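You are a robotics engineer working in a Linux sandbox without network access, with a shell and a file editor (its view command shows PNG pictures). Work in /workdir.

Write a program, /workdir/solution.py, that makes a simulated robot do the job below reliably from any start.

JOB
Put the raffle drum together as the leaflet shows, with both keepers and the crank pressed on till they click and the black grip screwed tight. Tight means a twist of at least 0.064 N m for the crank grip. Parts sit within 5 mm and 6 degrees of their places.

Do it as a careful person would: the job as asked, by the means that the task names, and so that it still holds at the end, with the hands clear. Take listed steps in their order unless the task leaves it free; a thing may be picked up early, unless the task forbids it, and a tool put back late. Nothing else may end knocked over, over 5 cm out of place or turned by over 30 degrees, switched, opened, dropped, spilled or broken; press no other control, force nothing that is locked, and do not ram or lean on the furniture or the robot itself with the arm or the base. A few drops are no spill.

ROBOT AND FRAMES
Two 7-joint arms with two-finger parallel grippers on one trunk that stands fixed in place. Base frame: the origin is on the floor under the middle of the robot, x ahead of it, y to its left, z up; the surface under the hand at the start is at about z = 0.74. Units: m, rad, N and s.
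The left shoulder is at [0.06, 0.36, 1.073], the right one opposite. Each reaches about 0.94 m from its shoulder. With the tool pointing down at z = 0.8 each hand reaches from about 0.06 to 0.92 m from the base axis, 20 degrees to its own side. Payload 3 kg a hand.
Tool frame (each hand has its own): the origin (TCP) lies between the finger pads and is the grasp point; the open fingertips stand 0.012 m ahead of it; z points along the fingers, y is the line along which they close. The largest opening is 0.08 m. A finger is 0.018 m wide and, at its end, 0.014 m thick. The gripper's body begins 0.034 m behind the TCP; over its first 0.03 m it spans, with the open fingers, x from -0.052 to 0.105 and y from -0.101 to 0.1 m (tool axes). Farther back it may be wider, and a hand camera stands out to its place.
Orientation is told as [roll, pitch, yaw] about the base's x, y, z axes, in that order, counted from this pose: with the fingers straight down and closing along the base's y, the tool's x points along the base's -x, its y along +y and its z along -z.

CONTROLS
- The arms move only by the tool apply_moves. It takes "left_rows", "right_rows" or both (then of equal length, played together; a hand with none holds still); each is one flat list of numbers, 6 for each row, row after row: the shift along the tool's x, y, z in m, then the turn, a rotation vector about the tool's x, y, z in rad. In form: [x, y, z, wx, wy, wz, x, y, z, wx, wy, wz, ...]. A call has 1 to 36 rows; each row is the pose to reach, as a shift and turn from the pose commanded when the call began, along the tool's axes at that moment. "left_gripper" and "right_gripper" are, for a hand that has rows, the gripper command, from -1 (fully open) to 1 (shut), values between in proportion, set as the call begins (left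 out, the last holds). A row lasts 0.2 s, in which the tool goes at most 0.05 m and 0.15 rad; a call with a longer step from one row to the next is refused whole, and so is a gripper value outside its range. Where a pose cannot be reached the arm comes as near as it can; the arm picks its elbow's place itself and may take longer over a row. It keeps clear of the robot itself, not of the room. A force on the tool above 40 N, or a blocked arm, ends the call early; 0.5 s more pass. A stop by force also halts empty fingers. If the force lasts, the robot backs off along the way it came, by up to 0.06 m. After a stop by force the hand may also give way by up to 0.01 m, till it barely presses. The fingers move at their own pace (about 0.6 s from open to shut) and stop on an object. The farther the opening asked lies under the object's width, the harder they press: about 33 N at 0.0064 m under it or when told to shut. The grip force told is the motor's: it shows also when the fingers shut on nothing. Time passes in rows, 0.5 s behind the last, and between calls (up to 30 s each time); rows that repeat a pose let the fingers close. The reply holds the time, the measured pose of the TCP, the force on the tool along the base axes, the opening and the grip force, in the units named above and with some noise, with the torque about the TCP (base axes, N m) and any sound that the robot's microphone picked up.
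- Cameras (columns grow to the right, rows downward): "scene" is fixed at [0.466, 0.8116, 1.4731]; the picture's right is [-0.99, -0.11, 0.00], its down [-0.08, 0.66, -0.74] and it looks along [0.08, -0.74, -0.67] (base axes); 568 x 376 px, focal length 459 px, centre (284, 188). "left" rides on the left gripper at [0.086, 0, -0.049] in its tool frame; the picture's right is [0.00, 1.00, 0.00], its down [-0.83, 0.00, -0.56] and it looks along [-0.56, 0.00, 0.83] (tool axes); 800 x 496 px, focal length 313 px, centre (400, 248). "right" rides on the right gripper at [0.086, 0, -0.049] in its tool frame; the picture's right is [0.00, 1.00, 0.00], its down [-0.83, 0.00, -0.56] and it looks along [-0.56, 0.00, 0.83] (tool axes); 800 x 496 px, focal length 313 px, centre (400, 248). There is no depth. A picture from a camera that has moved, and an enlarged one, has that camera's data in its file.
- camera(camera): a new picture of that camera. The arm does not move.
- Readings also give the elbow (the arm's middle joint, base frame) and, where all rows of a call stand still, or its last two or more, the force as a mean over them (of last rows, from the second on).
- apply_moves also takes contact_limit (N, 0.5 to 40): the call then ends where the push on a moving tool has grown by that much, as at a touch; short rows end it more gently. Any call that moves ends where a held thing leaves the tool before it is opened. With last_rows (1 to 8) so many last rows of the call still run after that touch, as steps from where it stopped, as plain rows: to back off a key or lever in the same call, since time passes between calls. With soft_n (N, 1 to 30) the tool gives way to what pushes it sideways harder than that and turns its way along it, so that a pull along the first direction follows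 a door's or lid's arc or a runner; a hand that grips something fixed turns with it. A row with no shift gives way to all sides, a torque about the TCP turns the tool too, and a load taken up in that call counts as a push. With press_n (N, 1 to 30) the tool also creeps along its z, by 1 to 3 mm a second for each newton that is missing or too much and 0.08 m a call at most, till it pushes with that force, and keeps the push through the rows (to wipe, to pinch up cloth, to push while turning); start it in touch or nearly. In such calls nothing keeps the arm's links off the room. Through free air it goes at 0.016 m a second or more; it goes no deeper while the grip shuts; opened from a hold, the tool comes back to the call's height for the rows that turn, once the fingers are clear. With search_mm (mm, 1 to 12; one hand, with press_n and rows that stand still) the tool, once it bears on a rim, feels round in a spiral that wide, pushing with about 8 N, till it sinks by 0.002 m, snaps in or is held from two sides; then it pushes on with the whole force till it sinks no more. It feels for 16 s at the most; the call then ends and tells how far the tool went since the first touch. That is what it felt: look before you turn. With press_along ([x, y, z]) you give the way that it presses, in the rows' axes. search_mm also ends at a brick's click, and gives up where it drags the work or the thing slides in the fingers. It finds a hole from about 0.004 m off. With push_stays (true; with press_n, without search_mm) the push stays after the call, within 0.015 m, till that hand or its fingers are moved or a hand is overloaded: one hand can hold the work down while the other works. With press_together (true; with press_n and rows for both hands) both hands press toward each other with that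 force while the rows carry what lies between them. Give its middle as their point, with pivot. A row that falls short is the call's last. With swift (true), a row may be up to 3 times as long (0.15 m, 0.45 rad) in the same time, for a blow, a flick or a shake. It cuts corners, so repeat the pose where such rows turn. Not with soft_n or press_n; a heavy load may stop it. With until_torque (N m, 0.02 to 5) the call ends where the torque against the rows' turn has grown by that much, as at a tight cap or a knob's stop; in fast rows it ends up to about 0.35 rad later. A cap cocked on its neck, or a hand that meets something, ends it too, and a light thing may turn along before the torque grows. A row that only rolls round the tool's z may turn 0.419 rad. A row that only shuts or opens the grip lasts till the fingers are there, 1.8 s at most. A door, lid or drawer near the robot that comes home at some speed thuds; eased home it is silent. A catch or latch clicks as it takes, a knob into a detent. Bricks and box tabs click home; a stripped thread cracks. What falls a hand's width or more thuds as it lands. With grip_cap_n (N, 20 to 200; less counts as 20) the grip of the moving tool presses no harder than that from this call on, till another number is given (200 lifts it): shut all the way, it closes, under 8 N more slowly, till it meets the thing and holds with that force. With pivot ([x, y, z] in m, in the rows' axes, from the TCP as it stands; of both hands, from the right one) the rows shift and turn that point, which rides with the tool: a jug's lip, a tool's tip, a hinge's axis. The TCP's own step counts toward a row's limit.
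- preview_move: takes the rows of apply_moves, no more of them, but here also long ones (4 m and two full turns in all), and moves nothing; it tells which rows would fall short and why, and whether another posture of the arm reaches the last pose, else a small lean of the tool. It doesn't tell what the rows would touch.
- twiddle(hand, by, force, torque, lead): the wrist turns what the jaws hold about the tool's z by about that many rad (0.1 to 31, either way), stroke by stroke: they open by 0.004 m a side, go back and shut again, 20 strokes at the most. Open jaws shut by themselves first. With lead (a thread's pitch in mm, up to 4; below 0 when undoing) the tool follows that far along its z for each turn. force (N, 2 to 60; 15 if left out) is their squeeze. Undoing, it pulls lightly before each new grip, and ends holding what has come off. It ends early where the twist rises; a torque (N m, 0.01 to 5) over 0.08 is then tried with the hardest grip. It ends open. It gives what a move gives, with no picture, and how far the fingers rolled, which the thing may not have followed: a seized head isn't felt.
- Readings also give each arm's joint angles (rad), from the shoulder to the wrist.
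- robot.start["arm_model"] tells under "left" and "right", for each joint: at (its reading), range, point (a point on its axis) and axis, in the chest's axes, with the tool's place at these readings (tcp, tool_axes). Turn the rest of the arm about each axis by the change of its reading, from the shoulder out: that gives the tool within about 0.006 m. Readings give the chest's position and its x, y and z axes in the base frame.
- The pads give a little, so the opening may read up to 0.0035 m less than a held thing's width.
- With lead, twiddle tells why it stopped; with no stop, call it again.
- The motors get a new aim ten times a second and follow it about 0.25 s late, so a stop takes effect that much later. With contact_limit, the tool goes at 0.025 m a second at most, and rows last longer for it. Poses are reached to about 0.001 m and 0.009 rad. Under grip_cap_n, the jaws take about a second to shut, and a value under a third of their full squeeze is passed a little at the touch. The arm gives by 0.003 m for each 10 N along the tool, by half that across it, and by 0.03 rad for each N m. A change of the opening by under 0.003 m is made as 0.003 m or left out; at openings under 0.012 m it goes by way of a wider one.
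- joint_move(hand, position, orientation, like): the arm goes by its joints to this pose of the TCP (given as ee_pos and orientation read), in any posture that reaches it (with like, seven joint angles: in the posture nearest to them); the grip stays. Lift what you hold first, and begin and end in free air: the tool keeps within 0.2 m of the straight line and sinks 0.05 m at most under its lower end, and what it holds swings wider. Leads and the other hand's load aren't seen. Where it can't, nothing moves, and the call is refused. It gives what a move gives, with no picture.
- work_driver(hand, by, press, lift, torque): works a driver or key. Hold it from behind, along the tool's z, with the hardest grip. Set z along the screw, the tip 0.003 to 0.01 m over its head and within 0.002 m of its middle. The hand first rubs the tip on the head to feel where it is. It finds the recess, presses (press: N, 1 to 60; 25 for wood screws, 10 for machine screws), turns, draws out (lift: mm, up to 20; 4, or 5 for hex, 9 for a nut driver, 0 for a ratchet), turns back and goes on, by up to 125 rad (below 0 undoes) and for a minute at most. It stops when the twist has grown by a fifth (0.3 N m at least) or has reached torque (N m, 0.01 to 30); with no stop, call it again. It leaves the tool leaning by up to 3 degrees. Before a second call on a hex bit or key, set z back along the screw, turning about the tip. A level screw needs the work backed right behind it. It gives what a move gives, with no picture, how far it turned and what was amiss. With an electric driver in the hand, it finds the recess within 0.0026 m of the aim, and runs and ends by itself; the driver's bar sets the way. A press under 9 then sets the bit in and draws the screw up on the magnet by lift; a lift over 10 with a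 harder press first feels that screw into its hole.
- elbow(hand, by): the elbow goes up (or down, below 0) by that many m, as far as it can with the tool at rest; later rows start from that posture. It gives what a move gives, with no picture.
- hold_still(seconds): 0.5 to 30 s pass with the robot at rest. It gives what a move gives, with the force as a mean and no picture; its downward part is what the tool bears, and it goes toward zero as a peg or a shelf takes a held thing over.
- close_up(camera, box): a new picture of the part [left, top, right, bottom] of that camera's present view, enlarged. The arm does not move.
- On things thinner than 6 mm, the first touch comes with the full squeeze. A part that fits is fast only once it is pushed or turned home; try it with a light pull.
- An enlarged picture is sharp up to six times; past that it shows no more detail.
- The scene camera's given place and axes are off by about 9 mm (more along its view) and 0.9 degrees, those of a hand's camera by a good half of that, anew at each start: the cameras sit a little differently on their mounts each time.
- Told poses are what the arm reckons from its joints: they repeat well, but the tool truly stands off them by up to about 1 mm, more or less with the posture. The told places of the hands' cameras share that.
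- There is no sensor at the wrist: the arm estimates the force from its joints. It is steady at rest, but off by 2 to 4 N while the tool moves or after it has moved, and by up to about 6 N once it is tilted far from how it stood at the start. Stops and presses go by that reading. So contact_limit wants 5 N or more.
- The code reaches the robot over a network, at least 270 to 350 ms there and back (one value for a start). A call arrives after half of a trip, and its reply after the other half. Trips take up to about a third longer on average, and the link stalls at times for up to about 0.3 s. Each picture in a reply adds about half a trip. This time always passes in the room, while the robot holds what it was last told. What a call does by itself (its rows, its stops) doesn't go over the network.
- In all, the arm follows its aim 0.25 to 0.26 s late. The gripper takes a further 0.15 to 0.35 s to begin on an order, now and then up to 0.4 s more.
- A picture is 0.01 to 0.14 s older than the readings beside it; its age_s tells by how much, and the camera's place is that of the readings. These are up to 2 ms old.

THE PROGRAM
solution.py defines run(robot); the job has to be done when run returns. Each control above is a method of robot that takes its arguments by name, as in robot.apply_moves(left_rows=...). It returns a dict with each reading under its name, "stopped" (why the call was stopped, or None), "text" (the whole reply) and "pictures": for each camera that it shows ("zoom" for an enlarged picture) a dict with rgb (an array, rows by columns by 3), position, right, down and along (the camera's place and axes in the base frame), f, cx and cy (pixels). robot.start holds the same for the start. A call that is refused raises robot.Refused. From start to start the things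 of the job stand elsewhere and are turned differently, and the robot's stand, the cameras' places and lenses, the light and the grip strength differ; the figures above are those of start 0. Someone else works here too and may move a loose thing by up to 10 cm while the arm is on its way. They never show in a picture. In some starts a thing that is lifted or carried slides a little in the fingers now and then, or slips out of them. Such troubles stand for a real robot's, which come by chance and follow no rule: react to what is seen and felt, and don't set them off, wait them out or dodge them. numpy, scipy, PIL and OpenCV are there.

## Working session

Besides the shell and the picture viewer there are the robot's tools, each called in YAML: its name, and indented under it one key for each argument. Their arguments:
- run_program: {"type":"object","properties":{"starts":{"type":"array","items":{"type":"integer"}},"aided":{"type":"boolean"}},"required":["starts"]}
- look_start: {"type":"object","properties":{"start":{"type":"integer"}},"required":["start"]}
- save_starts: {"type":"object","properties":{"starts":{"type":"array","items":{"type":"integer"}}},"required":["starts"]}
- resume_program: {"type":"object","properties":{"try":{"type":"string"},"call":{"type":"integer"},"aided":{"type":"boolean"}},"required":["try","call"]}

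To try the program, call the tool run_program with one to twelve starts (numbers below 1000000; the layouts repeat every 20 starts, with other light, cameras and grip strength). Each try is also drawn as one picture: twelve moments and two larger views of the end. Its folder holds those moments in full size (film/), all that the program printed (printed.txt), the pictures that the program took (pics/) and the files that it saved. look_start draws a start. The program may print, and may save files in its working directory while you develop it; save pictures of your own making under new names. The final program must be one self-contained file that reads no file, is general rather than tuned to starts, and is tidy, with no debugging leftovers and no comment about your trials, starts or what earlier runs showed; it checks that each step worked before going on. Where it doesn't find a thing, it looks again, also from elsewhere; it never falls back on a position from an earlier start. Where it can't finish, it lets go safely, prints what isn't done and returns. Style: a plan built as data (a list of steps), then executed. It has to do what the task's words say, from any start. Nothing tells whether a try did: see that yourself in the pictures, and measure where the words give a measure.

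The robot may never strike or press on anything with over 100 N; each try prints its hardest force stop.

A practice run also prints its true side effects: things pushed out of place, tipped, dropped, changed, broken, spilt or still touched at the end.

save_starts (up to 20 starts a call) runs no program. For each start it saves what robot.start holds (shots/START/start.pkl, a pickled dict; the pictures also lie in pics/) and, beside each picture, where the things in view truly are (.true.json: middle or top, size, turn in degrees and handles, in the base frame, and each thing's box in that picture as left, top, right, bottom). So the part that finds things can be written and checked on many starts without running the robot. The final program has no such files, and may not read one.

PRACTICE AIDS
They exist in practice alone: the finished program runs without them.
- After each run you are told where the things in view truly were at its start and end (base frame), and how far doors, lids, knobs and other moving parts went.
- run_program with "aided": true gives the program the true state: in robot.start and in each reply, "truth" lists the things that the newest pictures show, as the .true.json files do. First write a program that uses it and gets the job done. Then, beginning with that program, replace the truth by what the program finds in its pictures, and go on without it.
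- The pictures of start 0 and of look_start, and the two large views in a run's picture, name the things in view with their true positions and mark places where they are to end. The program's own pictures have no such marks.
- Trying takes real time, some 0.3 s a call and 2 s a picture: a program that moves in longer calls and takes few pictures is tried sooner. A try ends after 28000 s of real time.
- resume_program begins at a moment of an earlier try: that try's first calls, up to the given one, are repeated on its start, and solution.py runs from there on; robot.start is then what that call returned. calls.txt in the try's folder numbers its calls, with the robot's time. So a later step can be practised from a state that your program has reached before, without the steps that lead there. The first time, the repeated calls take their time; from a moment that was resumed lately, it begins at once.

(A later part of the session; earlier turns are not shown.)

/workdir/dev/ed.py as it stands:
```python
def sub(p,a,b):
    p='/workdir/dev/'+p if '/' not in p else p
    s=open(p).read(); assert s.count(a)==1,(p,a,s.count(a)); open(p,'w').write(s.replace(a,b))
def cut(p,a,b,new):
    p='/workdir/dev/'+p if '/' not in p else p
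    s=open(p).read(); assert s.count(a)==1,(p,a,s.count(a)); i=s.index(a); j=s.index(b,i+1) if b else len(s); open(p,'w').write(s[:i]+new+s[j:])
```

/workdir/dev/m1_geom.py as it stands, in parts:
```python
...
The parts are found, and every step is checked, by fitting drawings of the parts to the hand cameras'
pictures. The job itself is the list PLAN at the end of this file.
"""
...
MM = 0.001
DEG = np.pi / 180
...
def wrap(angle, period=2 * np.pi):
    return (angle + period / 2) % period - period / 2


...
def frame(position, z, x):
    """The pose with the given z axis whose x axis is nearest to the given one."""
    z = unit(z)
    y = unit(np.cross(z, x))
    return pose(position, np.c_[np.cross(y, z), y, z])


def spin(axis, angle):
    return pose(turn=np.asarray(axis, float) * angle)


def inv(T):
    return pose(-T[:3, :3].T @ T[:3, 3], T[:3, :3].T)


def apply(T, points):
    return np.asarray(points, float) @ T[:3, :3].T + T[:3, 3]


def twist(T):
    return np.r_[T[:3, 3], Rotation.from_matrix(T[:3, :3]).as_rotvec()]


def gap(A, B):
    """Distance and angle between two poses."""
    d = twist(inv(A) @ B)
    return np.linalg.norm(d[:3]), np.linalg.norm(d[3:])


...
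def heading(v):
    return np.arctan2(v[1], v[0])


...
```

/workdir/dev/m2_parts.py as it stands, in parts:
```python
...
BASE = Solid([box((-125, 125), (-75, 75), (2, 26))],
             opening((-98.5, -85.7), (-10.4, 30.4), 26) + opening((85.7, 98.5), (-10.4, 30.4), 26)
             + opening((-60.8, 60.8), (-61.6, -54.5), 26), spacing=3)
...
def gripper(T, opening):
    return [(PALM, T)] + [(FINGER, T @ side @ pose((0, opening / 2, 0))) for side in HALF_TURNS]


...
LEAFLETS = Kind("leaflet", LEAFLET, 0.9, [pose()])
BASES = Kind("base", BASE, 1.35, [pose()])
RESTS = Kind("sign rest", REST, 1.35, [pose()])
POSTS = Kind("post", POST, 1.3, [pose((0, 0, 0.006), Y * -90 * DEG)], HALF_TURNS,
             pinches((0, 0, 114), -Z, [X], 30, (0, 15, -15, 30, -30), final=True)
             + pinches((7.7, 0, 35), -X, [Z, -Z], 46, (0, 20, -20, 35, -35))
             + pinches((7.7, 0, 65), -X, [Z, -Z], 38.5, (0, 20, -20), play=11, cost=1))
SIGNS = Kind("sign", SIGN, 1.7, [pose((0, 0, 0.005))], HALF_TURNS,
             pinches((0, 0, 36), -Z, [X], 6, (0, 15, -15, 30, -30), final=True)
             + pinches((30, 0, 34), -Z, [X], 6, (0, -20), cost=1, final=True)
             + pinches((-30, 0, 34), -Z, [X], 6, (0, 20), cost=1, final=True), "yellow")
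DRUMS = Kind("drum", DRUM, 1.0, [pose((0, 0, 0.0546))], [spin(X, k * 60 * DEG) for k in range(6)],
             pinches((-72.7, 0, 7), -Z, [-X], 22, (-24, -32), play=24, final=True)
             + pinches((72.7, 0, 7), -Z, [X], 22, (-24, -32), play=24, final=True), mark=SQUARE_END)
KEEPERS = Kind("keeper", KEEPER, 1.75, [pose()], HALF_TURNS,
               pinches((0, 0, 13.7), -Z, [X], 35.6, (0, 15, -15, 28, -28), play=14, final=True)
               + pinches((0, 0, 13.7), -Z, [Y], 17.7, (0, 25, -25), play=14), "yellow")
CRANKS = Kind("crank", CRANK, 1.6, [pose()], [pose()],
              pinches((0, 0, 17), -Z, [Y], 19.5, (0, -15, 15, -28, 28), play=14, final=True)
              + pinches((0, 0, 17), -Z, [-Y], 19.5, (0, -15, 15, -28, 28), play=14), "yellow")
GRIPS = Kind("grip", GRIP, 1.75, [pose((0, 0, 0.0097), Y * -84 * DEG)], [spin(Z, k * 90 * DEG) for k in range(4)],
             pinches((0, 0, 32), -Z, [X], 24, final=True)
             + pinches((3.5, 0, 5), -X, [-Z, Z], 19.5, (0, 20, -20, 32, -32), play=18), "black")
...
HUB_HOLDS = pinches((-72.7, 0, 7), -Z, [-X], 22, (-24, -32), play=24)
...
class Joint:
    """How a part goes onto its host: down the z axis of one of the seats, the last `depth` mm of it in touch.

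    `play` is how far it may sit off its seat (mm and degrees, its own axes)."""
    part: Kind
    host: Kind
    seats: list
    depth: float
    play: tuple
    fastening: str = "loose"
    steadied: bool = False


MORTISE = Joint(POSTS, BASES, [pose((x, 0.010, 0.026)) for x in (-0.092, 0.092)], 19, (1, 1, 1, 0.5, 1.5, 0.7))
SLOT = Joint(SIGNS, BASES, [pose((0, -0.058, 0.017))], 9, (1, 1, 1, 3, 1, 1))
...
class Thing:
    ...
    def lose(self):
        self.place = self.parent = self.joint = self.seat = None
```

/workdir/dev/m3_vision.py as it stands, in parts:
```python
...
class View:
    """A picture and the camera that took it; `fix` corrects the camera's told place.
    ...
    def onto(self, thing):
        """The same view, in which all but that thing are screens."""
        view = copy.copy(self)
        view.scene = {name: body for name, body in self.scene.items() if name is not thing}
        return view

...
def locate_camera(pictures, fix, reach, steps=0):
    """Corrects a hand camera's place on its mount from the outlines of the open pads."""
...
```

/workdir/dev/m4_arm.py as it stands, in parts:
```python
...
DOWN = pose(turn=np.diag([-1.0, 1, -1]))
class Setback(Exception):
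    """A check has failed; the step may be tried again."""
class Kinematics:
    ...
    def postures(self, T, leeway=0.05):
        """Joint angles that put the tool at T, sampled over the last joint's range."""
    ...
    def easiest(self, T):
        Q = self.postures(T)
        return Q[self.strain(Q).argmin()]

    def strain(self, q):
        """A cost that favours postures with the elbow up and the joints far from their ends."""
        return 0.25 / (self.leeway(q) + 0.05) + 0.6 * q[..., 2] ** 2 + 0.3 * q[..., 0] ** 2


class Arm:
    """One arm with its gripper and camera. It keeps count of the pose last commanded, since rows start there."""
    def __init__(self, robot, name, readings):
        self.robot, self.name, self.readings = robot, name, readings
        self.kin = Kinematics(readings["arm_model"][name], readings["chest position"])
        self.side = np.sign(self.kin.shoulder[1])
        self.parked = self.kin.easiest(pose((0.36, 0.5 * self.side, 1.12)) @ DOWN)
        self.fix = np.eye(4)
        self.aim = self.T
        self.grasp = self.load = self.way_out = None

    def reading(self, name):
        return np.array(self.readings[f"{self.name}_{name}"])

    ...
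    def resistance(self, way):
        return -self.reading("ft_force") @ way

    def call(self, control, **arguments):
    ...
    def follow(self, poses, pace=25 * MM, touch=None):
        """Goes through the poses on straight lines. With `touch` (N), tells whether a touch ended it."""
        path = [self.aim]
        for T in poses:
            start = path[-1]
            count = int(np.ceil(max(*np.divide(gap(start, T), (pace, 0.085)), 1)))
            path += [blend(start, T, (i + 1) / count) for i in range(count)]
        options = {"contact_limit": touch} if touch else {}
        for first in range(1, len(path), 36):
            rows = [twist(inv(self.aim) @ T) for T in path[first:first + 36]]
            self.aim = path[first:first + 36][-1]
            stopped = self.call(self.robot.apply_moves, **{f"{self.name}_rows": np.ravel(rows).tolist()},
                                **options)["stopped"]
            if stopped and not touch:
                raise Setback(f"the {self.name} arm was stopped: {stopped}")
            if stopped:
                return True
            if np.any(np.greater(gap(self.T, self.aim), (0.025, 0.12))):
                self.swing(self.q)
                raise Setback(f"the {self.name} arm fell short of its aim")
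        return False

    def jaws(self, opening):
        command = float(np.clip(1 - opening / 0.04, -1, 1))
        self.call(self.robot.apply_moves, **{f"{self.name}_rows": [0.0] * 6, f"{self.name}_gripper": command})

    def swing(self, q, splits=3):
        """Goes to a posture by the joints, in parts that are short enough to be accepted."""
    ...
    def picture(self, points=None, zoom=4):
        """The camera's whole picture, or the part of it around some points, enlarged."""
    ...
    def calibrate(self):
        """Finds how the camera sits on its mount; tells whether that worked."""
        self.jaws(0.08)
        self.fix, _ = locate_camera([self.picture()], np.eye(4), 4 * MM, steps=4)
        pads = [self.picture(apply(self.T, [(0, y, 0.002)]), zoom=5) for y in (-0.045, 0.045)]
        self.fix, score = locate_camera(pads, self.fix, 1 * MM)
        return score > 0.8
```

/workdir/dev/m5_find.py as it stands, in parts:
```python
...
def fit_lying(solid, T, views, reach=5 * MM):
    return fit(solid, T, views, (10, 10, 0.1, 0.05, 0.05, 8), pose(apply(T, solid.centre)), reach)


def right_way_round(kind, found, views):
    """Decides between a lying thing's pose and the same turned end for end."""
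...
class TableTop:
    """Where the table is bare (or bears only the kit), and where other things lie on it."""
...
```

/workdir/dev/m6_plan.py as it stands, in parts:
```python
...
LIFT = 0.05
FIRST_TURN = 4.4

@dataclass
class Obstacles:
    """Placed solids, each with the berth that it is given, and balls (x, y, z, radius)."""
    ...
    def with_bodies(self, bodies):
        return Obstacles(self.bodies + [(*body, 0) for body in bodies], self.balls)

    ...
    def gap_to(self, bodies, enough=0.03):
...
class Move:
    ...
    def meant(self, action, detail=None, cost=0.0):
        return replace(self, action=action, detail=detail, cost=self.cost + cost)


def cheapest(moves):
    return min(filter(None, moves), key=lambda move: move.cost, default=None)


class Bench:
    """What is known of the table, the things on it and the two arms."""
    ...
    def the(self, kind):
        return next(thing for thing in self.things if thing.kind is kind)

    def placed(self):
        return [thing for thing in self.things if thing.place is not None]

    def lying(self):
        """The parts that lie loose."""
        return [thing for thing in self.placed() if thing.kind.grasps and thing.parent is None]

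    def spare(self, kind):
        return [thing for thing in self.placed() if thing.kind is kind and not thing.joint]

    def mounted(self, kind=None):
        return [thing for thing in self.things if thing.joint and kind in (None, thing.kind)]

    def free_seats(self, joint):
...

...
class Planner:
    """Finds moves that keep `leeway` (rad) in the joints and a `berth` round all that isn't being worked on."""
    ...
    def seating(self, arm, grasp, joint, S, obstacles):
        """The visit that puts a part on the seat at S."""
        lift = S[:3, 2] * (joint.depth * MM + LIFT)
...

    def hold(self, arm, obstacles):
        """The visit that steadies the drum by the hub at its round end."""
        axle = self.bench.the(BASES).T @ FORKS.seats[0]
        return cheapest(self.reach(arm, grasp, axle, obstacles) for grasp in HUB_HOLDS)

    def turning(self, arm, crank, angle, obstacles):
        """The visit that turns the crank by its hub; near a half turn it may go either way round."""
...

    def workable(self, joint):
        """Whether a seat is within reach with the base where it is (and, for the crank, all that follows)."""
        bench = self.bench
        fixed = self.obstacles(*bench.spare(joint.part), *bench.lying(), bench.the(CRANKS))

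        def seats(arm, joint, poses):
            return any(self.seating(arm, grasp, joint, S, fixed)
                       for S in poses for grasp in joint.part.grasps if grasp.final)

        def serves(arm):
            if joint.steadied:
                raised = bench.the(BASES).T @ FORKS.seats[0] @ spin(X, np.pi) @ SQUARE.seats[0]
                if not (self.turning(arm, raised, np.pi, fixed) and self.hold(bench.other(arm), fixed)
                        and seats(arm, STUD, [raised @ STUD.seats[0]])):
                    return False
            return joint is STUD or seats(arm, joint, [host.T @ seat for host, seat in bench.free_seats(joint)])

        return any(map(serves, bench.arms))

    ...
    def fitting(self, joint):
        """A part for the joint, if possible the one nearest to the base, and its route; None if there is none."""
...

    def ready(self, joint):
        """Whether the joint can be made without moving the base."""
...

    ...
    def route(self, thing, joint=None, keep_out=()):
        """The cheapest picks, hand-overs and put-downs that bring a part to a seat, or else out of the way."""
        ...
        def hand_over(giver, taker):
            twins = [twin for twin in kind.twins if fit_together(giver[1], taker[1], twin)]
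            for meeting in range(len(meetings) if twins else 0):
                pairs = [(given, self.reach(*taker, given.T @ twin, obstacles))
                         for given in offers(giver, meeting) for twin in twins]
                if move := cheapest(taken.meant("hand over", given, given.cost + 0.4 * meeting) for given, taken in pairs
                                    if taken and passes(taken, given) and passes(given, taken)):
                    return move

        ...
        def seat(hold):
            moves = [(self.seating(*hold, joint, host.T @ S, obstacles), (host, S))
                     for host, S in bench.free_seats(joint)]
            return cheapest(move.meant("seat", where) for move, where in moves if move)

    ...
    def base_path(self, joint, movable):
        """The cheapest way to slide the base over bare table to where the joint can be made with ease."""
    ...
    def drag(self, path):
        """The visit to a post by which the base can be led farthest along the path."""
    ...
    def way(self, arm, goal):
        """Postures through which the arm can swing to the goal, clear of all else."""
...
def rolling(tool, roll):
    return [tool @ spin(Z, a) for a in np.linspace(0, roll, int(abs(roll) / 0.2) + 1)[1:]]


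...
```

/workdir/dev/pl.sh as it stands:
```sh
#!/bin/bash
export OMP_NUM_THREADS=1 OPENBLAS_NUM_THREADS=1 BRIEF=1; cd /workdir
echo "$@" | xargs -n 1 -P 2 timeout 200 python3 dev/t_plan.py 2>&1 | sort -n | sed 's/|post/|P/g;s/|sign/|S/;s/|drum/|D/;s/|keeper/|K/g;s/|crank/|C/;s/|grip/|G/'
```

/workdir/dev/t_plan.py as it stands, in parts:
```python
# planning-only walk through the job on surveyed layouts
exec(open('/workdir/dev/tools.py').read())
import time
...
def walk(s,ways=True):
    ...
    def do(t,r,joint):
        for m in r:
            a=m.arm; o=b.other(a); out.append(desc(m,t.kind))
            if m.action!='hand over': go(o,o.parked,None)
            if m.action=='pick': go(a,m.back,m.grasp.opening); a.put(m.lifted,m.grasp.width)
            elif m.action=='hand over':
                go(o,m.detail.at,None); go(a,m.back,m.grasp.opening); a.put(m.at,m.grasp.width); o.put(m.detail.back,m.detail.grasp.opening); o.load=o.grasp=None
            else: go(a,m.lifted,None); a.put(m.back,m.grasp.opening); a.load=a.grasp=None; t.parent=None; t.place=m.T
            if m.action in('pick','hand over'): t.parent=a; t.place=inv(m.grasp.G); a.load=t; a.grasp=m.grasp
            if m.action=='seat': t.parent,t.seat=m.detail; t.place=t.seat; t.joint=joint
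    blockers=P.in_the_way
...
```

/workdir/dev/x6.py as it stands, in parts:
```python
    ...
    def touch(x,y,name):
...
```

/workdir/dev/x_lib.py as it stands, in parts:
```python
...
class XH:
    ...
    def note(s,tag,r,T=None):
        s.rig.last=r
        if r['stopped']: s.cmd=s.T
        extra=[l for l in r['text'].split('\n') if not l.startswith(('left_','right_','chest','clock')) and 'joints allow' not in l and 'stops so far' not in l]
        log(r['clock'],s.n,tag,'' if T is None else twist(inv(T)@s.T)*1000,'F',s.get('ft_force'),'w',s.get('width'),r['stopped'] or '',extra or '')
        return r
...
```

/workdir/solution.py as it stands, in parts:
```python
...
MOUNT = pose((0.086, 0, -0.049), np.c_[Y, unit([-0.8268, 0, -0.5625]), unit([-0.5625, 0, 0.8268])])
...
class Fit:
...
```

```bash
cd /workdir && cat dev/x9.py dev/x10.py dev/x11.py; cat runs/017*/log.txt | cut -c1-220 | tail -40
```

```text
def run(robot):
    g,L,R=rig1(robot)
    B=pose((0.518,0.022,0.74),Z*-90*DEG)
    D=B@pose((0,0.010,0.126)); GH=frame((-0.0725,0,0.008),tilt(22),-X)
    L.line(up(L.cmd,0.1)); R.line(up(R.cmd,0.05)); R.go(pose((0.33,-0.42,1.05))@DOWN)
    P=pose((0.519,-0.255,0.7495),(-1.492,-0.805,-1.702)); a=P[:3,2]; P=frame(P[:3,3],a,Z)
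    G=frame((0.003,0,0.005),-X,-Z)
    L.go(up(P@G,0.25)); L.line(up(P@G,0.07)); v=L.view('g0',apply(P,GRIP.centre),3); P=told(L,v,lf('grip',GRIP,P,[v],[.001,.01,.01,.2,.02,.001]))
    L.line(P@G); L.jaws(0); L.line(up(P@G,0.25)); g.tlog('crank grip')
    H=frame((0.45,-0.02,1.04),-Y,Z); L.go(H@G)
    G,v=inhand(L,'g1',GRIP,G,[.002,.0005,.002,.01,.1,.001],3); L.line(H@G); g.tlog('crank grip')
    G2=frame((0,0,0.032),-Z,-X)
    R.go(H@G2@pose((0,0,-0.07))); v=R.view('g2',apply(H,GRIP.centre),3); v.screens+=[(FINGER,L.T@spin(Z,a)@pose((0,0.01,0))) for a in (0,np.pi)]
    H1=told(R,v,lf('seen',GRIP,H,[v],[.002,.002,.002,.02,.02,.001]))
    R.line(H1@G2,step=0.02); R.jaws(0); L.jaws(0.04); L.line(up(L.cmd,0.05)); g.tlog('crank grip')
    R.line(R.cmd@pose((0,0,-0.15)))
    G2,v=inhand(R,'g3',GRIP,G2,[.002,.0005,.002,.01,.1,.001],3)
    L.go(D@GH@pose((0,0,-0.08))); D1=drumfit(L,D,'h0'); DL=pose(D1[:3,3],D[:3,:3])
    L.line(DL@GH@pose((0,0,-0.02))); L.line(DL@GH,step=0.005); L.jaws(0); g.tlog('drum crank')
    C=D@spin(X,167*DEG)@frame((0.1025,0,0),X,Y); ON=pose((0,-0.055,0.009),Z*np.pi/2)
    R.line(up(C@ON@pose((0,0,0.035))@G2,0.06)); R.line(C@ON@pose((0,0,0.03))@G2); log(R.q)
    G2,v=inhand(R,'g4',GRIP,G2,[.002,.0005,.002,.01,.1,.001],2,(0,0,0.04)); C=told(R,v,lf('crank',CRANK,C,[v],[.002,.002,.002,.01,.01,.05]))
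    for d in (13,11,9,7,5):
        R.line(C@ON@pose((0,0,d*MM))@G2,step=0.002); log('    ',d,L.get('ft_force'),g.truth('drum crank',0)['centre'][1]-g.truth('crank grip',0)['centre'][1])
        if R.get('ft_force')[1]<-7: break
    R.view('g5',apply(C@ON,(0,0,0.01)),4)
    for k in range(4):
        R.line(R.cmd@spin(Z,1.1)); log('    ',R.q[6],R.get('torque'),g.truth('drum crank',0)['centre'][1]-g.truth('crank grip',0)['centre'][1])
    for k in range(3):
        R.line(R.cmd@pose((0,0,-0.003))); log('    ',g.truth('drum crank',0)['centre'][1]-g.truth('crank grip',0)['centre'][1])
    R.line(R.cmd@pose((0,0,0.005)))
def run(robot):
    g,L,R=rig1(robot)
    B=pose((0.518,0.022,0.74),Z*-90*DEG)
    D=B@pose((0,0.010,0.126)); GH=frame((-0.0725,0,0.008),tilt(22),-X)
    G2=frame((0,0,0.032),-Z,-X)
    C=D@spin(X,167*DEG)@frame((0.1025,0,0),X,Y); ON=pose((0,-0.055,0.009),Z*-np.pi/2)
    R.line(up(C@ON@pose((0,0,0.035))@G2,0.06)); R.line(C@ON@pose((0,0,0.03))@G2); log(R.q)
    G2,v=inhand(R,'g4',GRIP,G2,[.002,.0005,.002,.01,.1,.001],2,(0,0,0.04)); C=told(R,v,lf('crank',CRANK,C,[v],[.002,.002,.002,.01,.01,.05]))
    for d in (13,11,9,7,5):
        R.line(C@ON@pose((0,0,d*MM))@G2,step=0.002); log('    ',d,L.get('ft_force'),g.truth('drum crank',0)['centre'][1]-g.truth('crank grip',0)['centre'][1])
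        if R.get('ft_force')[1]<-7: break
    R.view('g5',apply(C@ON,(0,0,0.01)),4)
    for k in range(4):
        R.line(R.cmd@spin(Z,1.1)); log('    ',R.q[6],R.get('torque'),g.truth('drum crank',0)['centre'][1]-g.truth('crank grip',0)['centre'][1])
    for k in range(3):
        R.line(R.cmd@pose((0,0,-0.003))); log('    ',g.truth('drum crank',0)['centre'][1]-g.truth('crank grip',0)['centre'][1])
    R.line(R.cmd@pose((0,0,0.005)))
def run(robot):
    g,L,R=rig1(robot)
    dd=lambda: log('    ',R.q[6],R.get('torque'),L.get('ft_force'),g.truth('drum crank',0)['centre'],g.truth('crank grip',0),R.T[:3,3]*1000)
    R.line(R.cmd@pose((0,0,0.004))); dd()
    for k in range(4):
        r=R.note('tw',robot.twiddle(hand='right',by=8,force=20,torque=0.1,lead=1)); dd()
        if r['stopped']: break
    log(r['text'])
    r=R.note('tw',robot.twiddle(hand='right',by=2,force=20,torque=0.1,lead=1)); dd()
    R.view('t0',apply(R.T,(0,0,0.03)),4)
433.0 right line [ 0.3   0.01  0.5  -3.39 -1.61  3.9 ] F [1.9, -1.8, 4.4] w 0.0235  
434.4 right line [ 0.01 -0.34 -0.4  -1.38 -1.59  1.9 ] F [2.0, -2.2, 5.0] w 0.0235  
[-0.62  0.57  0.64  2.27  1.38  1.29 -2.48]
  fit inhand [ -0.65  -0.11   2.18  -0.46 -32.14  -0.  ] 0.92
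  fit crank [  0.47   0.58  -0.16   1.37  -2.26 -13.13] 0.85
437.9 right line [-0.37 -0.05  0.2   2.73 -7.65  1.3 ] F [2.4, -2.3, 4.4] w 0.0235  
     13 [0.5, 0.1, -0.7] 0.028999999999999998
438.9 right line [ 0.01 -0.33 -0.89  2.68 -8.13  1.35] F [1.9, -4.1, 4.0] w 0.0235  
     11 [0.4, 1.3, -0.7] 0.028999999999999998
440.2 right line [-0.44  0.08  0.1   3.82 -6.93  1.23] F [2.0, -4.2, 3.6] w 0.0235  
     9 [0.8, 1.0, -0.8] 0.02700000000000001
441.3 right line [ 0.62  0.23  0.23  2.73 -7.65  1.3 ] F [2.6, -2.8, 3.7] w 0.0235  
     7 [1.0, 0.4, -0.9] 0.023000000000000007
442.6 right line [ 0.34 -0.11  0.12  1.68 -8.13  1.35] F [1.5, -2.8, 3.8] w 0.0235  
     5 [1.1, -0.1, -0.2] 0.022000000000000006
445.8 right line [  0.63   0.71   0.3  -11.72   0.95   1.27] F [1.1, -1.6, 3.2] w 0.0235  
     -1.36 [0.49, 0.06, 0.11] 0.022000000000000006
448.3 right line [-0.1   0.21  0.51 -6.11  7.52  1.68] F [1.4, -0.9, 4.4] w 0.0235  
     -0.262 [0.06, 0.17, -0.13] 0.022000000000000006
450.8 right line [-0.07 -0.05  0.51  3.91  1.96  2.99] F [1.2, -1.2, 4.6] w 0.0235  
     0.841 [-0.05, 0.09, 0.21] 0.021000000000000005
453.4 right line [ 0.14 -0.06  0.81 10.78 -0.75  3.95] F [2.7, 0.0, 4.0] w 0.0238  
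     1.937 [0.28, 0.05, 0.22] 0.021000000000000005
454.5 right line [-0.18 -0.03  2.21  8.78 -0.69  1.95] F [3.3, 3.8, 4.2] w 0.0238  
     0.021000000000000005
455.6 right line [-0.88 -0.23  3.71  8.85 -1.69  1.92] F [2.5, 7.7, 4.2] w 0.0235  
     0.022000000000000006
456.7 right line [-1.3  -0.02  5.32  8.99 -3.69  1.87] F [1.9, 10.6, 3.8] w 0.0235  
     0.021000000000000005
457.8 right line [-0.4   0.18  2.32  7.07 -4.69  1.83] F [0.9, 4.5, 3.8] w 0.0235  
```

```bash
cd /workdir && cat > dev/m7_sight.py <<'EOF'


# ---------------------------------------------------------------- keeping track of things

SEEN = 0.5


def look(bench, arm, points=None):
    """A view from the arm's camera, if points are given an enlarged one of these."""
    view, other = View(arm.picture(points), arm.fix), bench.other(arm)
    hands = gripper(view.tool, arm.width)[1:] + gripper(other.T, other.width)
    view.scene = {thing: thing.body for thing in bench.placed()} | dict(enumerate(hands))
    return view


def sight(thing, views, reach=5 * MM):
    """Fits a thing to the views, near the place where it should be."""
    solid, own = thing.kind.solid, [view.onto(thing) for view in views]
    if thing.joint is FORKS:
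        turned = thing.parent.T @ thing.seat @ spin(X, twist(thing.place)[3])
        return max(fit(solid, turned @ spin(X, a * DEG), own, FORKS.play, reach=reach) for a in range(-25, 26, 10))
    if thing.joint:
        return fit(solid, thing.parent.T @ thing.seat, own, thing.joint.play, reach=reach)
    if thing.parent:
        return fit(solid, thing.T, own, (0.5, 0.5, 0.5, 0.7, 0.7, 0.7), thing.parent.T, reach)
    return fit_lying(solid, thing.T, own, reach)


def locate(thing, views):
    """Corrects the place of a thing and of what it is mounted on; tells whether it is there."""
    if thing.joint:
        locate(thing.parent, views)
    found = sight(thing, views)
    if found.score > SEEN:
        thing.T = found.T
    return found.score > SEEN


def locate_load(arm, view):
    """Corrects the place of the part in the arm's fingers; tells whether it has slid."""
    part, tool = arm.load, view.tool
    solid, guess, own = part.kind.solid, tool @ part.place, [view.onto(part)]
    found = fit(solid, guess, own, (1, 0.3, 0.03, 0.3, 0.4, 0.7), tool, 2.5 * MM, 0.3 * MM)
    slid = found.score < 0.7 or np.linalg.norm(apply(found.T, solid.centre) - apply(guess, solid.centre)) > 1.5 * MM
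    if slid:
        starts = [tool @ pose((x * MM, 0, z * MM), Y * a * DEG) @ part.place
                  for x, z in ((0, 0), (0, 6), (-5, 0), (5, 0)) for a in (0, -8, 8, -20, 20)]
        found = max(fit(solid, start, own, (3, 0.3, 3, 0.3, 8, 3), tool, 5 * MM, 0.3 * MM) for start in starts)
    if found.score < SEEN:
        raise Setback(f"can't make out the {part.kind.name} in the fingers")
    part.place = inv(tool) @ found.T
    return slid


def take_stock(bench, views):
    """Checks that all loose things lie where they did, and searches for those that don't."""
    sign, rest = bench.the(SIGNS), bench.the(RESTS)
    loose = [thing for thing in bench.things if thing.parent is None and thing is not rest]
    missing = []
    for thing in loose:
        found = thing.place is not None and sight(thing, views)
        if found and found.score > SEEN:
            thing.T = found.T
        elif not found or found.share > 0.3 and thing.kind is not LEAFLETS:
            missing.append(thing)
    for thing in missing:
        views = [view.onto(thing) for view in views]
        if thing.kind.grasps:
            thing.lose()
    for thing in missing:
        taken = [other.body for other in bench.placed() if thing not in (other, other.parent)
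                 and (thing, other) != (sign, rest)]
        found = search(thing.kind, views, taken, (0, 0.026) if bench.top and thing.kind.grasps else (0,))
        if found:
            thing.place = found.T
            if thing is sign:
                rest.place = found.T @ inv(SIGNS.rests[0])
            for view in views:
                view.scene |= {seen: seen.body for seen in (thing, rest) if seen.place is not None}
EOF
cat > dev/m8_job.py <<'EOF'


# ---------------------------------------------------------------- doing the job

KIT = [LEAFLETS, BASES, DRUMS, POSTS, POSTS, SIGNS, RESTS, CRANKS, GRIPS, KEEPERS, KEEPERS]
# Rounds of lookouts for the left hand (x, y, z, pitch and yaw in degrees); the right hand mirrors them.
LOOKOUTS = [[(0.36, 0.22, 1.15, 0, 0), (0.6, 0.22, 1.14, 25, 0)],
            [(0.45, 0.05, 1.1, 25, 0), (0.6, 0.42, 1.12, 20, -40)]]
HANGING, RAISED = 0.0, np.pi
TOUCH = 7
FIRM_PUSH = 33
TIGHT = 0.15


def outline(thing):
    return apply(thing.T, thing.kind.solid.corners)


def assembly(base):
    """The big parts as they will stand on a base with that pose."""
    return [(joint.part.solid, base @ seat) for joint in (MORTISE, SLOT, FORKS) for seat in joint.seats]


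class Job:
    """The skills. Each raises a Setback where a check fails, and does nothing where its work is done already."""

    def __init__(self, robot):
        readings = dict(robot.start)
        self.bench = Bench([Arm(robot, name, readings) for name in ("left", "right")], KIT)
        self.planner = Planner(self.bench)
        self.grip_is_tight = False

    # ---- getting about

    def let_go(self, arm):
        """Backs out the way the hand came in, keeping hold only of a part that it carries."""
        if arm.grasp and not arm.load:
            grasp, arm.grasp = arm.grasp, None
            arm.jaws(grasp.opening)
        if arm.way_out is not None:
            (entry, way), arm.way_out = arm.way_out, None
            arm.follow([pose(way * max((entry - arm.aim[:3, 3]) @ way, 0)) @ arm.aim], 12 * MM)

    def travel(self, arm, q):
        self.let_go(arm)
        if np.abs(q - arm.q).max() > 0.02:
            for posture in self.planner.way(arm, q):
                arm.swing(posture)

    def park(self, *arms):
        for arm in arms or self.bench.arms:
            self.let_go(arm)
        for arm in arms or self.bench.arms:
            if np.abs(arm.parked - arm.q).max() > 0.2:
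                self.travel(arm, arm.parked)

    # ---- looking

    def survey(self):
        bench, views = self.bench, []
        self.park()
        for lookouts in LOOKOUTS:
            for arm in bench.arms:
                for x, y, z, pitch, yaw in lookouts:
                    T = pose((x, y * arm.side, z), Z * yaw * DEG * arm.side) @ spin(Y, pitch * DEG) @ DOWN
                    self.travel(arm, arm.kin.easiest(T))
                    if arm.fix is not None or arm.calibrate():
                        views.append(look(bench, arm))
                self.park(arm)
            if any(arm.fix is None for arm in bench.arms):
                continue
            take_stock(bench, views)
            if bench.placed() == bench.things:
                break
        for kind in (LEAFLETS, BASES):
            if bench.the(kind).place is None:
                raise Setback(f"can't find the {kind.name}")
        if not bench.top:
            for view in views:
                view.scene |= {thing: thing.body for thing in bench.placed()}
            bench.top = TableTop(views, [thing.body for thing in bench.placed() if thing.kind is not LEAFLETS])

    def must_see(self, thing, views):
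        if not locate(thing, views):
            raise Setback(f"the {thing.kind.name} isn't where it was")

    # ---- handling parts

    def take(self, thing, move):
        """Closes in on a thing by sight and grips it."""
        bench, arm, grasp = self.bench, move.arm, move.grasp
        self.let_go(arm)
        arm.jaws(grasp.opening)
        self.travel(arm, move.back)
        twin, views = inv(thing.T) @ move.T, []
        for near in (False, True):
            views.append(look(bench, arm, outline(thing)))
            self.must_see(thing, views)
            if thing.kind.mark and not thing.parent and not near:
                found = Fit(thing.T, 1, 1)
                if (turned := right_way_round(thing.kind, found, [views[0].onto(thing)])) is not found:
                    thing.T = turned.T
                    raise Setback(f"the {thing.kind.name} lies the other way round")
            tool = (upright(thing.T) if thing.kind is DRUMS else thing.T @ twin) @ grasp.G
            if not near:
                arm.follow([tool @ BACK])
                arm.way_out = arm.aim[:3, 3], -tool[:3, 2]
            if arm.follow([tool], 5 * MM, TOUCH + 2):
                raise Setback(f"the fingers met something on the way to the {thing.kind.name}")
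        place = inv(views[-1].tool) @ thing.T
        arm.grasp = grasp
        arm.jaws(0)
        if abs(arm.width - grasp.width) > 4 * MM:
            raise Setback(f"the fingers didn't close squarely on the {thing.kind.name}")
        return pose((inv(arm.T) @ tool)[:3, 3] * (1, 0, 1)) @ inv(tool) @ thing.T @ twin

    def pick(self, part, move):
        self.park(self.bench.other(move.arm))
        part.place = self.take(part, move)
        part.parent, move.arm.load = move.arm, part
        move.arm.way_out = move.arm.aim[:3, 3] + LIFT * Z, Z
        self.let_go(move.arm)

    def hand_over(self, part, move):
        giver, taker = move.detail.arm, move.arm
        self.park(taker)
        self.travel(giver, move.detail.at)
        locate_load(giver, look(self.bench, giver, outline(part)))
        giver.follow([move.detail.T @ inv(part.place)])
        part.T = move.T
        part.place = self.take(part, move)
        part.parent, taker.load, giver.load, taker.way_out = taker, part, None, None
        giver.way_out = (giver.aim @ BACK)[:3, 3], -giver.aim[:3, 2]
        self.park(giver)

    def put(self, part, move):
        arm = move.arm
        self.park(self.bench.other(arm))
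        self.travel(arm, move.lifted)
        locate_load(arm, look(self.bench, arm, outline(part)))
        tool = move.T @ inv(part.place)
        arm.follow([pose(LIFT * Z) @ tool])
        arm.way_out = arm.aim[:3, 3], Z
        if arm.follow([pose(5 * MM * Z) @ tool], 5 * MM, TOUCH):
            raise Setback(f"something lies where the {part.kind.name} was to be put")
        arm.follow([pose(-0.5 * MM * Z) @ tool], 1 * MM, TOUCH)
        part.parent, part.place = None, move.T
        self.release(arm)

    def release(self, arm):
        arm.load, arm.way_out = None, ((arm.aim @ BACK)[:3, 3], -arm.aim[:3, 2])
        self.let_go(arm)

    def seat(self, part, move):
        """Lines a part up with its seat by sight, slides it on and fastens it."""
        bench, arm, (joint, host, seat) = self.bench, move.arm, move.detail
        twin, depth = inv(host.T @ seat) @ move.T, joint.depth * MM
        self.park(bench.other(arm))
        self.travel(arm, move.lifted)
        if joint.steadied:
            self.steady(bench.other(arm))

        def tool_at(height, offset=(0, 0)):
            return host.T @ seat @ pose((*offset, height)) @ twin @ inv(part.place)

        def watch():
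            view = look(bench, arm, np.vstack([outline(part), apply(host.T @ seat, part.kind.solid.corners)]))
            locate_load(arm, view)
            return view

        views = []
        for height in (depth + 8 * MM, depth + 3 * MM):
            views.append(watch())
            self.must_see(host, views)
            arm.way_out = arm.way_out or (arm.aim[:3, 3], move.T[:3, 2])
            arm.follow([tool_at(self.height(part, host, seat))])
            if arm.follow([tool_at(height)], 5 * MM, TOUCH):
                raise Setback(f"the {part.kind.name} met something on the way to its place")
        for offset in FEELING:
            arm.follow([tool_at(depth + 3 * MM, offset)])
            arm.follow([tool_at(-2 * MM, offset)], 1.5 * MM, TOUCH - 1)
            if self.height(part, host, seat) < joint.short * MM:
                break
            arm.follow([tool_at(depth + 3 * MM, offset)])
        else:
            raise Setback(f"the {part.kind.name} doesn't go in")
        if joint.fastening == "click":
            self.press_home(arm, -move.T[:3, 2])
        if joint.fastening == "thread":
            arm.follow(rolling(arm.aim @ pose(2 * MM * Z), FIRST_TURN))
        part.parent, part.place, part.joint, part.seat = host, seat, joint, seat
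        self.release(arm)
        self.check_seated(part, [look(bench, arm, outline(part))])

    def height(self, part, host, seat):
        return (inv(host.T @ seat) @ part.T)[2, 3]

    def press_home(self, arm, way):
        for _ in range(20):
            arm.follow([pose(1.5 * MM * way) @ arm.aim])
            if "snap" in arm.readings["text"] or arm.resistance(way) > FIRM_PUSH:
                break
        clicked = "snap" in arm.readings["text"]
        arm.follow([pose(way * ((arm.T - arm.aim)[:3, 3] @ way)) @ arm.aim], 3 * MM)
        if not clicked:
            raise Setback("no click was heard")

    def check_seated(self, part, views):
        if locate(part, views):
            off = twist(inv(part.seat) @ part.place)
            off[3] *= part.joint is not FORKS
            if np.linalg.norm(off[:3]) < 4 * MM and np.linalg.norm(off[3:]) < 6 * DEG:
                return
        raise Setback(f"the {part.kind.name} doesn't sit in its place")

    def perform(self, part, moves):
        for move in moves:
            getattr(self, move.action)(part, move)

    def steady(self, arm):
        if arm.grasp not in HUB_HOLDS:
            drum = self.bench.the(DRUMS)
            self.take(drum, needed(self.planner.hold(arm, self.planner.obstacles()), "hold the drum"))

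    # ---- making room

    def put_aside(self, parts, zone=()):
        for part in parts:
            if moves := self.planner.route(part, keep_out=zone):
                self.perform(part, moves)

    def clear_site(self):
        if not self.bench.mounted():
            zone = assembly(self.bench.the(BASES).T)
            self.put_aside([part for part in self.planner.in_the_way(zone) if part.kind is not POSTS], zone)

    def make_room(self, joint):
        """Leads the base by a post to where both hands can get at the joint."""
        bench, planner = self.bench, self.planner
        self.put_aside([arm.load for arm in bench.arms if arm.load])
        movable = [part for part in bench.lying() if part.kind is not SIGNS]
        while True:
            path = needed(planner.base_path(joint, movable), f"get at the place of the {joint.part.name}")
            zone = [(BASE, T) for T in path[1:]] + assembly(path[-1])
            in_the_way = [part for part in planner.in_the_way(zone) if part in movable]
            stuck = [part for part in in_the_way if not planner.route(part, keep_out=zone)]
            if not stuck:
                break
            movable = [part for part in movable if part not in stuck]
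        self.put_aside(in_the_way, zone)
        move = needed(planner.drag(path), "move the base")
        arm, base, (post, path) = move.arm, bench.the(BASES), move.detail
        self.park(bench.other(arm))
        self.take(post, move)
        hold = inv(base.T) @ pose(0.5 * MM * Z) @ arm.aim
        try:
            if arm.follow([T @ hold for T in path], 5 * MM, 20):
                raise Setback("the base met something")
        finally:
            moved = arm.T @ inv(hold)
            base.T = pose((*moved[:2, 3], base.T[2, 3]), Z * heading(moved[:, 0]))
            self.release(arm)
        views = [look(bench, arm)]
        base.T = sight(base, views, 15 * MM).T
        self.must_see(base, views)

    # ---- the steps of the plan

    def mount(self, joint):
        bench = self.bench
        while bench.free_seats(joint):
            if not bench.spare(joint.part):
                raise Setback(f"can't find the {joint.part.name}")
            for _ in range(4):
                if self.planner.ready(joint):
                    break
                self.make_room(joint)
            if joint is STUD:
                self.turn_crank(RAISED, 12 * DEG)
            self.perform(*needed(self.planner.fitting(joint), f"bring the {joint.part.name} to its place"))

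    def turn_crank(self, goal, tolerance=3 * DEG):
        bench, planner = self.bench, self.planner
        drum, crank = bench.the(DRUMS), bench.the(CRANKS)

        def angle_to_go():
            return wrap(goal - np.arctan2(*(inv(drum.parent.T) @ crank.T)[1:3, 1] * (-1, 1)))

        if abs(angle_to_go()) < tolerance:
            return
        self.put_aside([arm.load for arm in bench.arms if arm.load])
        fixed = planner.obstacles(crank, *bench.mounted(GRIPS), *bench.lying())
        move = needed(cheapest(planner.turning(arm, crank.T, angle_to_go(), fixed) for arm in bench.arms),
                      "turn the crank")
        sweep = [body for T in rolling(crank.T @ move.grasp.G, -move.detail)
                 for back in (pose(), BACK) for body in gripper(T @ back, move.grasp.opening)]
        self.put_aside([part for part in bench.lying() if Obstacles().with_bodies(sweep).gap_to([part.body]) < 0.01],
                       sweep)
        self.take(crank, move)
        self.park(bench.other(move.arm))
        angle = move.detail + wrap(angle_to_go() - move.detail)
        move.arm.follow(rolling(move.arm.aim, -angle))
        drum.place = drum.place @ spin(X, angle)

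    def tighten(self):
        if self.grip_is_tight:
            return
        bench, planner = self.bench, self.planner
        self.turn_crank(RAISED, 30 * DEG)
        grip = bench.the(GRIPS)
        move = needed(cheapest(planner.seating(arm, GRIPS.grasps[0], STUD, grip.T, planner.obstacles(grip))
                               for arm in bench.arms), "get at the grip")
        arm = move.arm
        self.steady(bench.other(arm))
        self.take(grip, move)
        for by in (25, 2):
            reply = arm.call(arm.robot.twiddle, hand=arm.name, by=by, force=20, torque=TIGHT, lead=1)
            arm.aim = arm.T
            if "twist" not in (reply["stopped"] or ""):
                raise Setback("the grip doesn't come tight")
        self.grip_is_tight = True

    def inspect(self):
        """Looks the whole drum over, with the hands clear of it."""
        bench, views = self.bench, []
        self.park()
        for arm in bench.arms:
            self.travel(arm, self.planner.lookout(arm, bench.the(DRUMS).T[:3, 3]))
            views.append(look(bench, arm, np.vstack([outline(part) for part in bench.mounted()])))
            self.park(arm)
        for part in bench.mounted():
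            self.check_seated(part, views)


def needed(plan, purpose):
    if not plan:
        raise Setback(f"found no way to {purpose}")
    return plan


FEELING = [(0, 0)] + [(r * MM * np.cos(a), r * MM * np.sin(a)) for r in (1.8, 3.2) for a in np.arange(6) * 60 * DEG]
EOF
cat > dev/m9_main.py <<'EOF'


# ---------------------------------------------------------------- the plan

@dataclass(eq=False)
class Step:
    text: str
    skill: object
    arguments: tuple = ()


PLAN = [
    Step("find the parts", Job.survey),
    Step("move parts that would be shut in away from the base", Job.clear_site),
    Step("stand both posts in the base", Job.mount, (MORTISE,)),
    Step("set the sign in its slot", Job.mount, (SLOT,)),
    Step("lay the drum in the forks", Job.mount, (FORKS,)),
    Step("press both keepers on till they click", Job.mount, (FORK_TOP,)),
    Step("press the crank on till it clicks", Job.mount, (SQUARE,)),
    Step("start the grip on the crank's stud", Job.mount, (STUD,)),
    Step("screw the grip tight", Job.tighten),
    Step("let the crank hang down", Job.turn_crank, (HANGING,)),
    Step("check the drum with the hands clear", Job.inspect),
]
TRIES = 5


def run(robot):
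    """Works through the plan. After a setback it looks round afresh and goes on with what isn't done."""
    job, setbacks, reached = Job(robot), [], 0
    while all(setbacks.count(step) < TRIES for step in PLAN):
        try:
            for number, step in enumerate(PLAN):
                reached = max(reached, number)
                step.skill(job, *step.arguments)
            print("The raffle drum is put together.")
            return
        except (Setback, robot.Refused) as setback:
            print(f"Setback while trying to {step.text}: {setback}.")
            setbacks.append(step)
    for arm in job.bench.arms:
        try:
            job.let_go(arm)
            job.put_aside([arm.load] if arm.load else [])
            job.park(arm)
        except (Setback, robot.Refused) as setback:
            print(f"Setback while clearing the {arm.name} hand: {setback}.")
    print("Not done: " + "; ".join(step.text for step in PLAN[reached:]) + ".")
EOF
python3 - <<'EOF'
exec(open('/workdir/dev/ed.py').read())
sub('m1_geom.py','''def spin(axis, angle):''','''def upright(T):
    return frame(T[:3, 3], Z, T[:3, 0])


def spin(axis, angle):''')
p='m2_parts.py'
sub(p,'''    """How a part goes onto its host: down the z axis of one of the seats, the last `depth` mm of it in touch.

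    `play` is how far it may sit off its seat (mm and degrees, its own axes)."""''','''    """How a part goes onto its host: down the z axis of one of the seats, the last `depth` mm of it in touch.

    It slides to within `short` mm of the seat without force. `play` is how far it may sit off its seat
    (mm and degrees, its own axes)."""''')
sub(p,"    depth: float\n","    depth: float\n    short: float\n")
cut(p,"MORTISE = Joint(","@dataclass",'''MORTISE = Joint(POSTS, BASES, [pose((x, 0.01, 0.026)) for x in (-0.092, 0.092)], 19, 4, (1, 1, 0.2, 0.5, 1.5, 0.7))
SLOT = Joint(SIGNS, BASES, [pose((0, -0.058, 0.017))], 9, 4, (1, 1, 0.5, 3, 1, 1))
FORKS = Joint(DRUMS, BASES, [pose((0, 0.01, 0.126))], 35, 5, (1, 1, 0.2, 15, 0.4, 0.4))
FORK_TOP = Joint(KEEPERS, POSTS, [pose((0, 0, 0.113))], 11, 5, (0.5, 0.5, 0.5, 1, 1, 1), "click")
SQUARE = Joint(CRANKS, DRUMS, [frame((0.103, 0, 0), X, Y)], 17, 7, (1, 1, 0.1, 0.3, 0.3, 10), "click", True)
STUD = Joint(GRIPS, CRANKS, [pose((0, -0.055, 0.009))], 11, 6.5, (0.3, 0.3, 2, 0.3, 0.3, 0.01), "thread", True)


''')
p='m4_arm.py'
sub(p,"""        self.fix = np.eye(4)
        self.aim = self.T
        self.grasp = self.load = self.way_out = None""","""        self.aim = self.T
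        self.fix = self.grasp = self.load = self.way_out = None""")
sub(p,"""        self.fix, score = locate_camera(pads, self.fix, 1 * MM)
        return score > 0.8""","""        fix, score = locate_camera(pads, self.fix, 1 * MM)
        self.fix = fix if score > 0.8 else None
        return score > 0.8""")
p='m6_plan.py'
sub(p,'''        axle = self.bench.the(BASES).T @ FORKS.seats[0]
''','''        axle = upright(self.bench.the(DRUMS).T)
''')
sub(p,'taken.meant("hand over"','taken.meant("hand_over"')
sub(p,"obstacles), (host, S))","obstacles), (joint, host, S))")
sub(p,"""    def workable(self, joint):""",'''    def lookout(self, arm, point):
        """A posture in which the camera looks steeply down on a point, from the arm's own side."""
        kin, obstacles, options = arm.kin, self.obstacles(), []
        for yaw, pitch in itertools.product(range(0, 91, 15), (10, 20)):
            turn = spin(Z, -arm.side * yaw * DEG) @ spin(Y, pitch * DEG) @ DOWN
            T = pose(point) @ turn @ pose(-apply(MOUNT, (0, -0.06, 0.3)))
            if len(kin.postures(T)) and obstacles.gap_to(gripper(T, arm.width)) > 0.02:
                q = kin.easiest(T)
                options.append((kin.strain(q) + abs(yaw - 45) / 45, q))
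        return min(needed(options, "look at the drum"), key=lambda option: option[0])[1]

    def workable(self, joint):''')
sub(p,"int(abs(roll) / 0.2) + 1)[1:]]","int(np.ceil(abs(roll) / 0.2)) + 1)[1:]]")
p='t_plan.py'
s=open('/workdir/dev/'+p).read().replace("'hand over'","'hand_over'").replace("t.parent,t.seat=m.detail","_,t.parent,t.seat=m.detail"); open('/workdir/dev/'+p,'w').write(s)
EOF
cat > dev/z_dev.py <<'EOF'


# ======== dev logging ========
import pickle, time, traceback, sys, builtins
np.set_printoptions(precision=2, suppress=True, linewidth=200)
_f = open('log.txt', 'a'); _depth = [0]; _J = []; _views = []; _rec = []
def log(*a):
    c = _J[0].bench.arms[0].readings['clock'] if _J else 0
    builtins.print('%6.1f' % c, ' ' * _depth[0], *a, file=_f, flush=True)
def print(*a): log('PRINT', *a); builtins.print(*a)
def _d(A, B): return '[%s | %s]' % tuple(' '.join('%.1f' % x for x in v) for v in np.split(twist(inv(A) @ B) / np.repeat([MM, DEG], 3), 2))
def _n(x):
    if isinstance(x, Thing): return x.kind.name
    if isinstance(x, Arm): return x.name
    if isinstance(x, Joint): return x.part.name
    if isinstance(x, Move): return '%s g%s c%.1f at%s' % (x.arm.name, [k.grasps.index(x.grasp) for k in KIT if x.grasp in k.grasps][:1], x.cost, x.T[:3, 3].round(3).tolist())
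    if isinstance(x, list): return '[%d]' % len(x) if len(x) > 3 or not all(isinstance(y, Thing) for y in x) else str([_n(y) for y in x])
    return str(x)[:60]
def _trace(cls, name):
    f = getattr(cls, name)
    def g(self, *a, **k):
        log(name.upper(), *map(_n, a)); _depth[0] += 1
        try: return f(self, *a, **k)
        finally: _depth[0] -= 1
    setattr(cls, name, g)
    for s in PLAN:
        if s.skill is f: s.skill = g
for _x in 'survey take pick hand_over put seat press_home steady make_room mount turn_crank tighten inspect'.split(): _trace(Job, _x)
_init = Job.__init__
def _i(self, robot): _init(self, robot); _J[:] = [self]
Job.__init__ = _i
_call = Arm.call
def _c(self, control, **k):
    def ctl(**k):
        try: r = control(**k)
        except self.robot.Refused as e: log('refused', e); raise
        self.readings.update(r)
        extra = [l for l in r['text'].split('\n') if not l.startswith(('left_', 'right_', 'chest', 'clock', 'stopped')) and 'joints allow' not in l and 'stops so far' not in l]
        tag = 'swing' if 'like' in k else 'twiddle' if 'by' in k else 'jaws' if self.name + '_gripper' in k else 'touch' if 'contact_limit' in k else 'line'
        far = gap(self.aim, self.T)[0] > 0.002 or 'like' in k and np.abs(self.q - k['like']).max() > 0.15
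        if tag != 'swing' or extra or r['stopped'] or far:
            log('.', self.name[0], tag, _d(self.aim, self.T), 'F', self.reading('ft_force').tolist(), 'w%.1f' % (self.width * 1000), (r['stopped'] or '')[:70], extra or '', 'POSTURE %s %s' % (self.q, np.array(k['like'])) if 'like' in k and far else '')
        return r
    return _call(self, ctl, **k)
Arm.call = _c
_cal = Arm.calibrate
def _k(self):
    r = _cal(self); log('cal', self.name, r and _d(np.eye(4), self.fix)); return r
Arm.calibrate = _k
_SOL = {id(v): k for k, v in list(globals().items()) if isinstance(v, Solid)}
def _state():
    b = _J[0].bench
    ix = lambda p: None if p is None else p.name if isinstance(p, Arm) else b.things.index(p)
    return [(t.place, ix(t.parent), t.joint and t.joint.part.name, t.seat) for t in b.things]
_look = look; _pic = Arm.picture; _last = []
def _p(self, *a, **k): _last[:] = [_pic(self, *a, **k)]; return _last[0]
Arm.picture = _p
def look(bench, arm, points=None):
    v = _look(bench, arm, points); v.id = len(_views); p = {k: x for k, x in _last[0].items() if k != 'rgb'}
    _views.append(dict(pic=p, sum=int(np.asarray(_last[0]['rgb'], np.int64).sum()), fix=v.fix, arm=arm.name, state=_state(), tools=[a.T for a in bench.arms],
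                       scene=[(bench.things.index(k) if isinstance(k, Thing) else None, _SOL[id(s)], T) for k, (s, T) in v.scene.items()]))
    return v
_sight = sight
def sight(thing, views, *a):
    f = _sight(thing, views, *a); _rec.append(('sight', _J[0].bench.things.index(thing), [v.id for v in views], _state(), f.T, f.score))
    log('sight', thing.kind.name, [v.id for v in views], '%.2f/%.2f' % (f.score, f.share), _d(thing.T, f.T), 'seat' + _d(thing.parent.T @ thing.seat, f.T) if thing.joint else ''); return f
_fit = fit; _best = [0]
def fit(*a, **k):
    f = _fit(*a, **k); _best.append(f.score); return f
_ll = locate_load
def locate_load(arm, view):
    p = arm.load; before = p.place; _best[:] = []; st = _state()
    try: r = _ll(arm, view)
    finally: log('load', p.kind.name, view.id, '%.2f %.2f' % (_best[0], max(_best)), _d(np.eye(4), p.place @ inv(before)), 'vs grasp', _d(np.eye(4), p.place @ arm.grasp.G), 'SLID' * (len(_best) > 1))
    _rec.append(('load', _J[0].bench.things.index(p), [view.id], st, p.place, max(_best)))
    return r
_search = search
def search(kind, *a, **k):
    f = _search(kind, *a, **k); log('search', kind.name, f and (f.T[:3, 3].round(3).tolist(), round(f.score, 2))); return f
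_h = Job.height
def _hh(self, *a): r = _h(self, *a); log('height %.1f' % (r * 1000)); return r
Job.height = _hh
_run = run
def run(robot):
    t0 = time.time()
    try: _run(robot)
    except Exception: log(traceback.format_exc()); builtins.print(traceback.format_exc()[-700:])
    finally:
        pickle.dump((_views, _rec, _J[0].bench.top and _J[0].bench.top.__dict__, _state(), {k: v for k, v in _J[0].bench.arms[0].readings.items() if k != 'pictures'}), open('rec.pkl', 'wb'))
        log('END real %.0f cpu %.0f views %d' % (time.time() - t0, time.process_time(), len(_views)))
EOF
sed -i 's/^TRIES = 5/TRIES = 2/' dev/m9_main.py; dev/build.sh dev/z_dev.py
```

```text
(no output)
```

run_program:
  starts: [0]

```text
start 0: the program ran to its end; ended at 437 s after 258 calls; force stops 0; side effects: none; picture: runs/023_start0/film.png
truly, at the start (base frame, m): raffle base middle [0.691, 0.147, 0.753], turned -84.0 degrees; forked post middle [0.702, -0.063, 0.746], turned -2.0 degrees; forked post middle [0.704, -0.141, 0.746], turned 4.0 degrees; ticket drum middle [0.76, 0.396, 0.795], turned -171.0 degrees; raffle sign middle [0.552, 0.244, 0.768], turned -79.0 degrees; brass keeper middle [0.488, 0.117, 0.748], turned -15.0 degrees; brass keeper middle [0.49, 0.349, 0.748], turned 8.0 degrees; drum crank middle [0.539, 0.004, 0.75], turned 87.0 degrees; crank grip middle [0.487, 0.04, 0.752], turned 25.0 degrees; sign rest middle [0.552, 0.244, 0.747], turned -79.0 degrees; number card middle [0.506, 0.601, 0.754], turned -92.0 degrees; number card middle [0.588, 0.601, 0.754], turned -89.0 degrees; number card middle [0.506, 0.669, 0.754], turned -90.0 degrees
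truly, at the end (base frame, m): 
Setback while trying to press both keepers on till they click: the keeper slipped out of the fingers.
Setback while trying to press both keepers on till they click: the keeper doesn't go in.
Not done: press both keepers on till they click; press the crank on till it clicks; start the grip on the crank's stud; screw the grip tight; let the crank hang down; check the drum with the hands clear.
```

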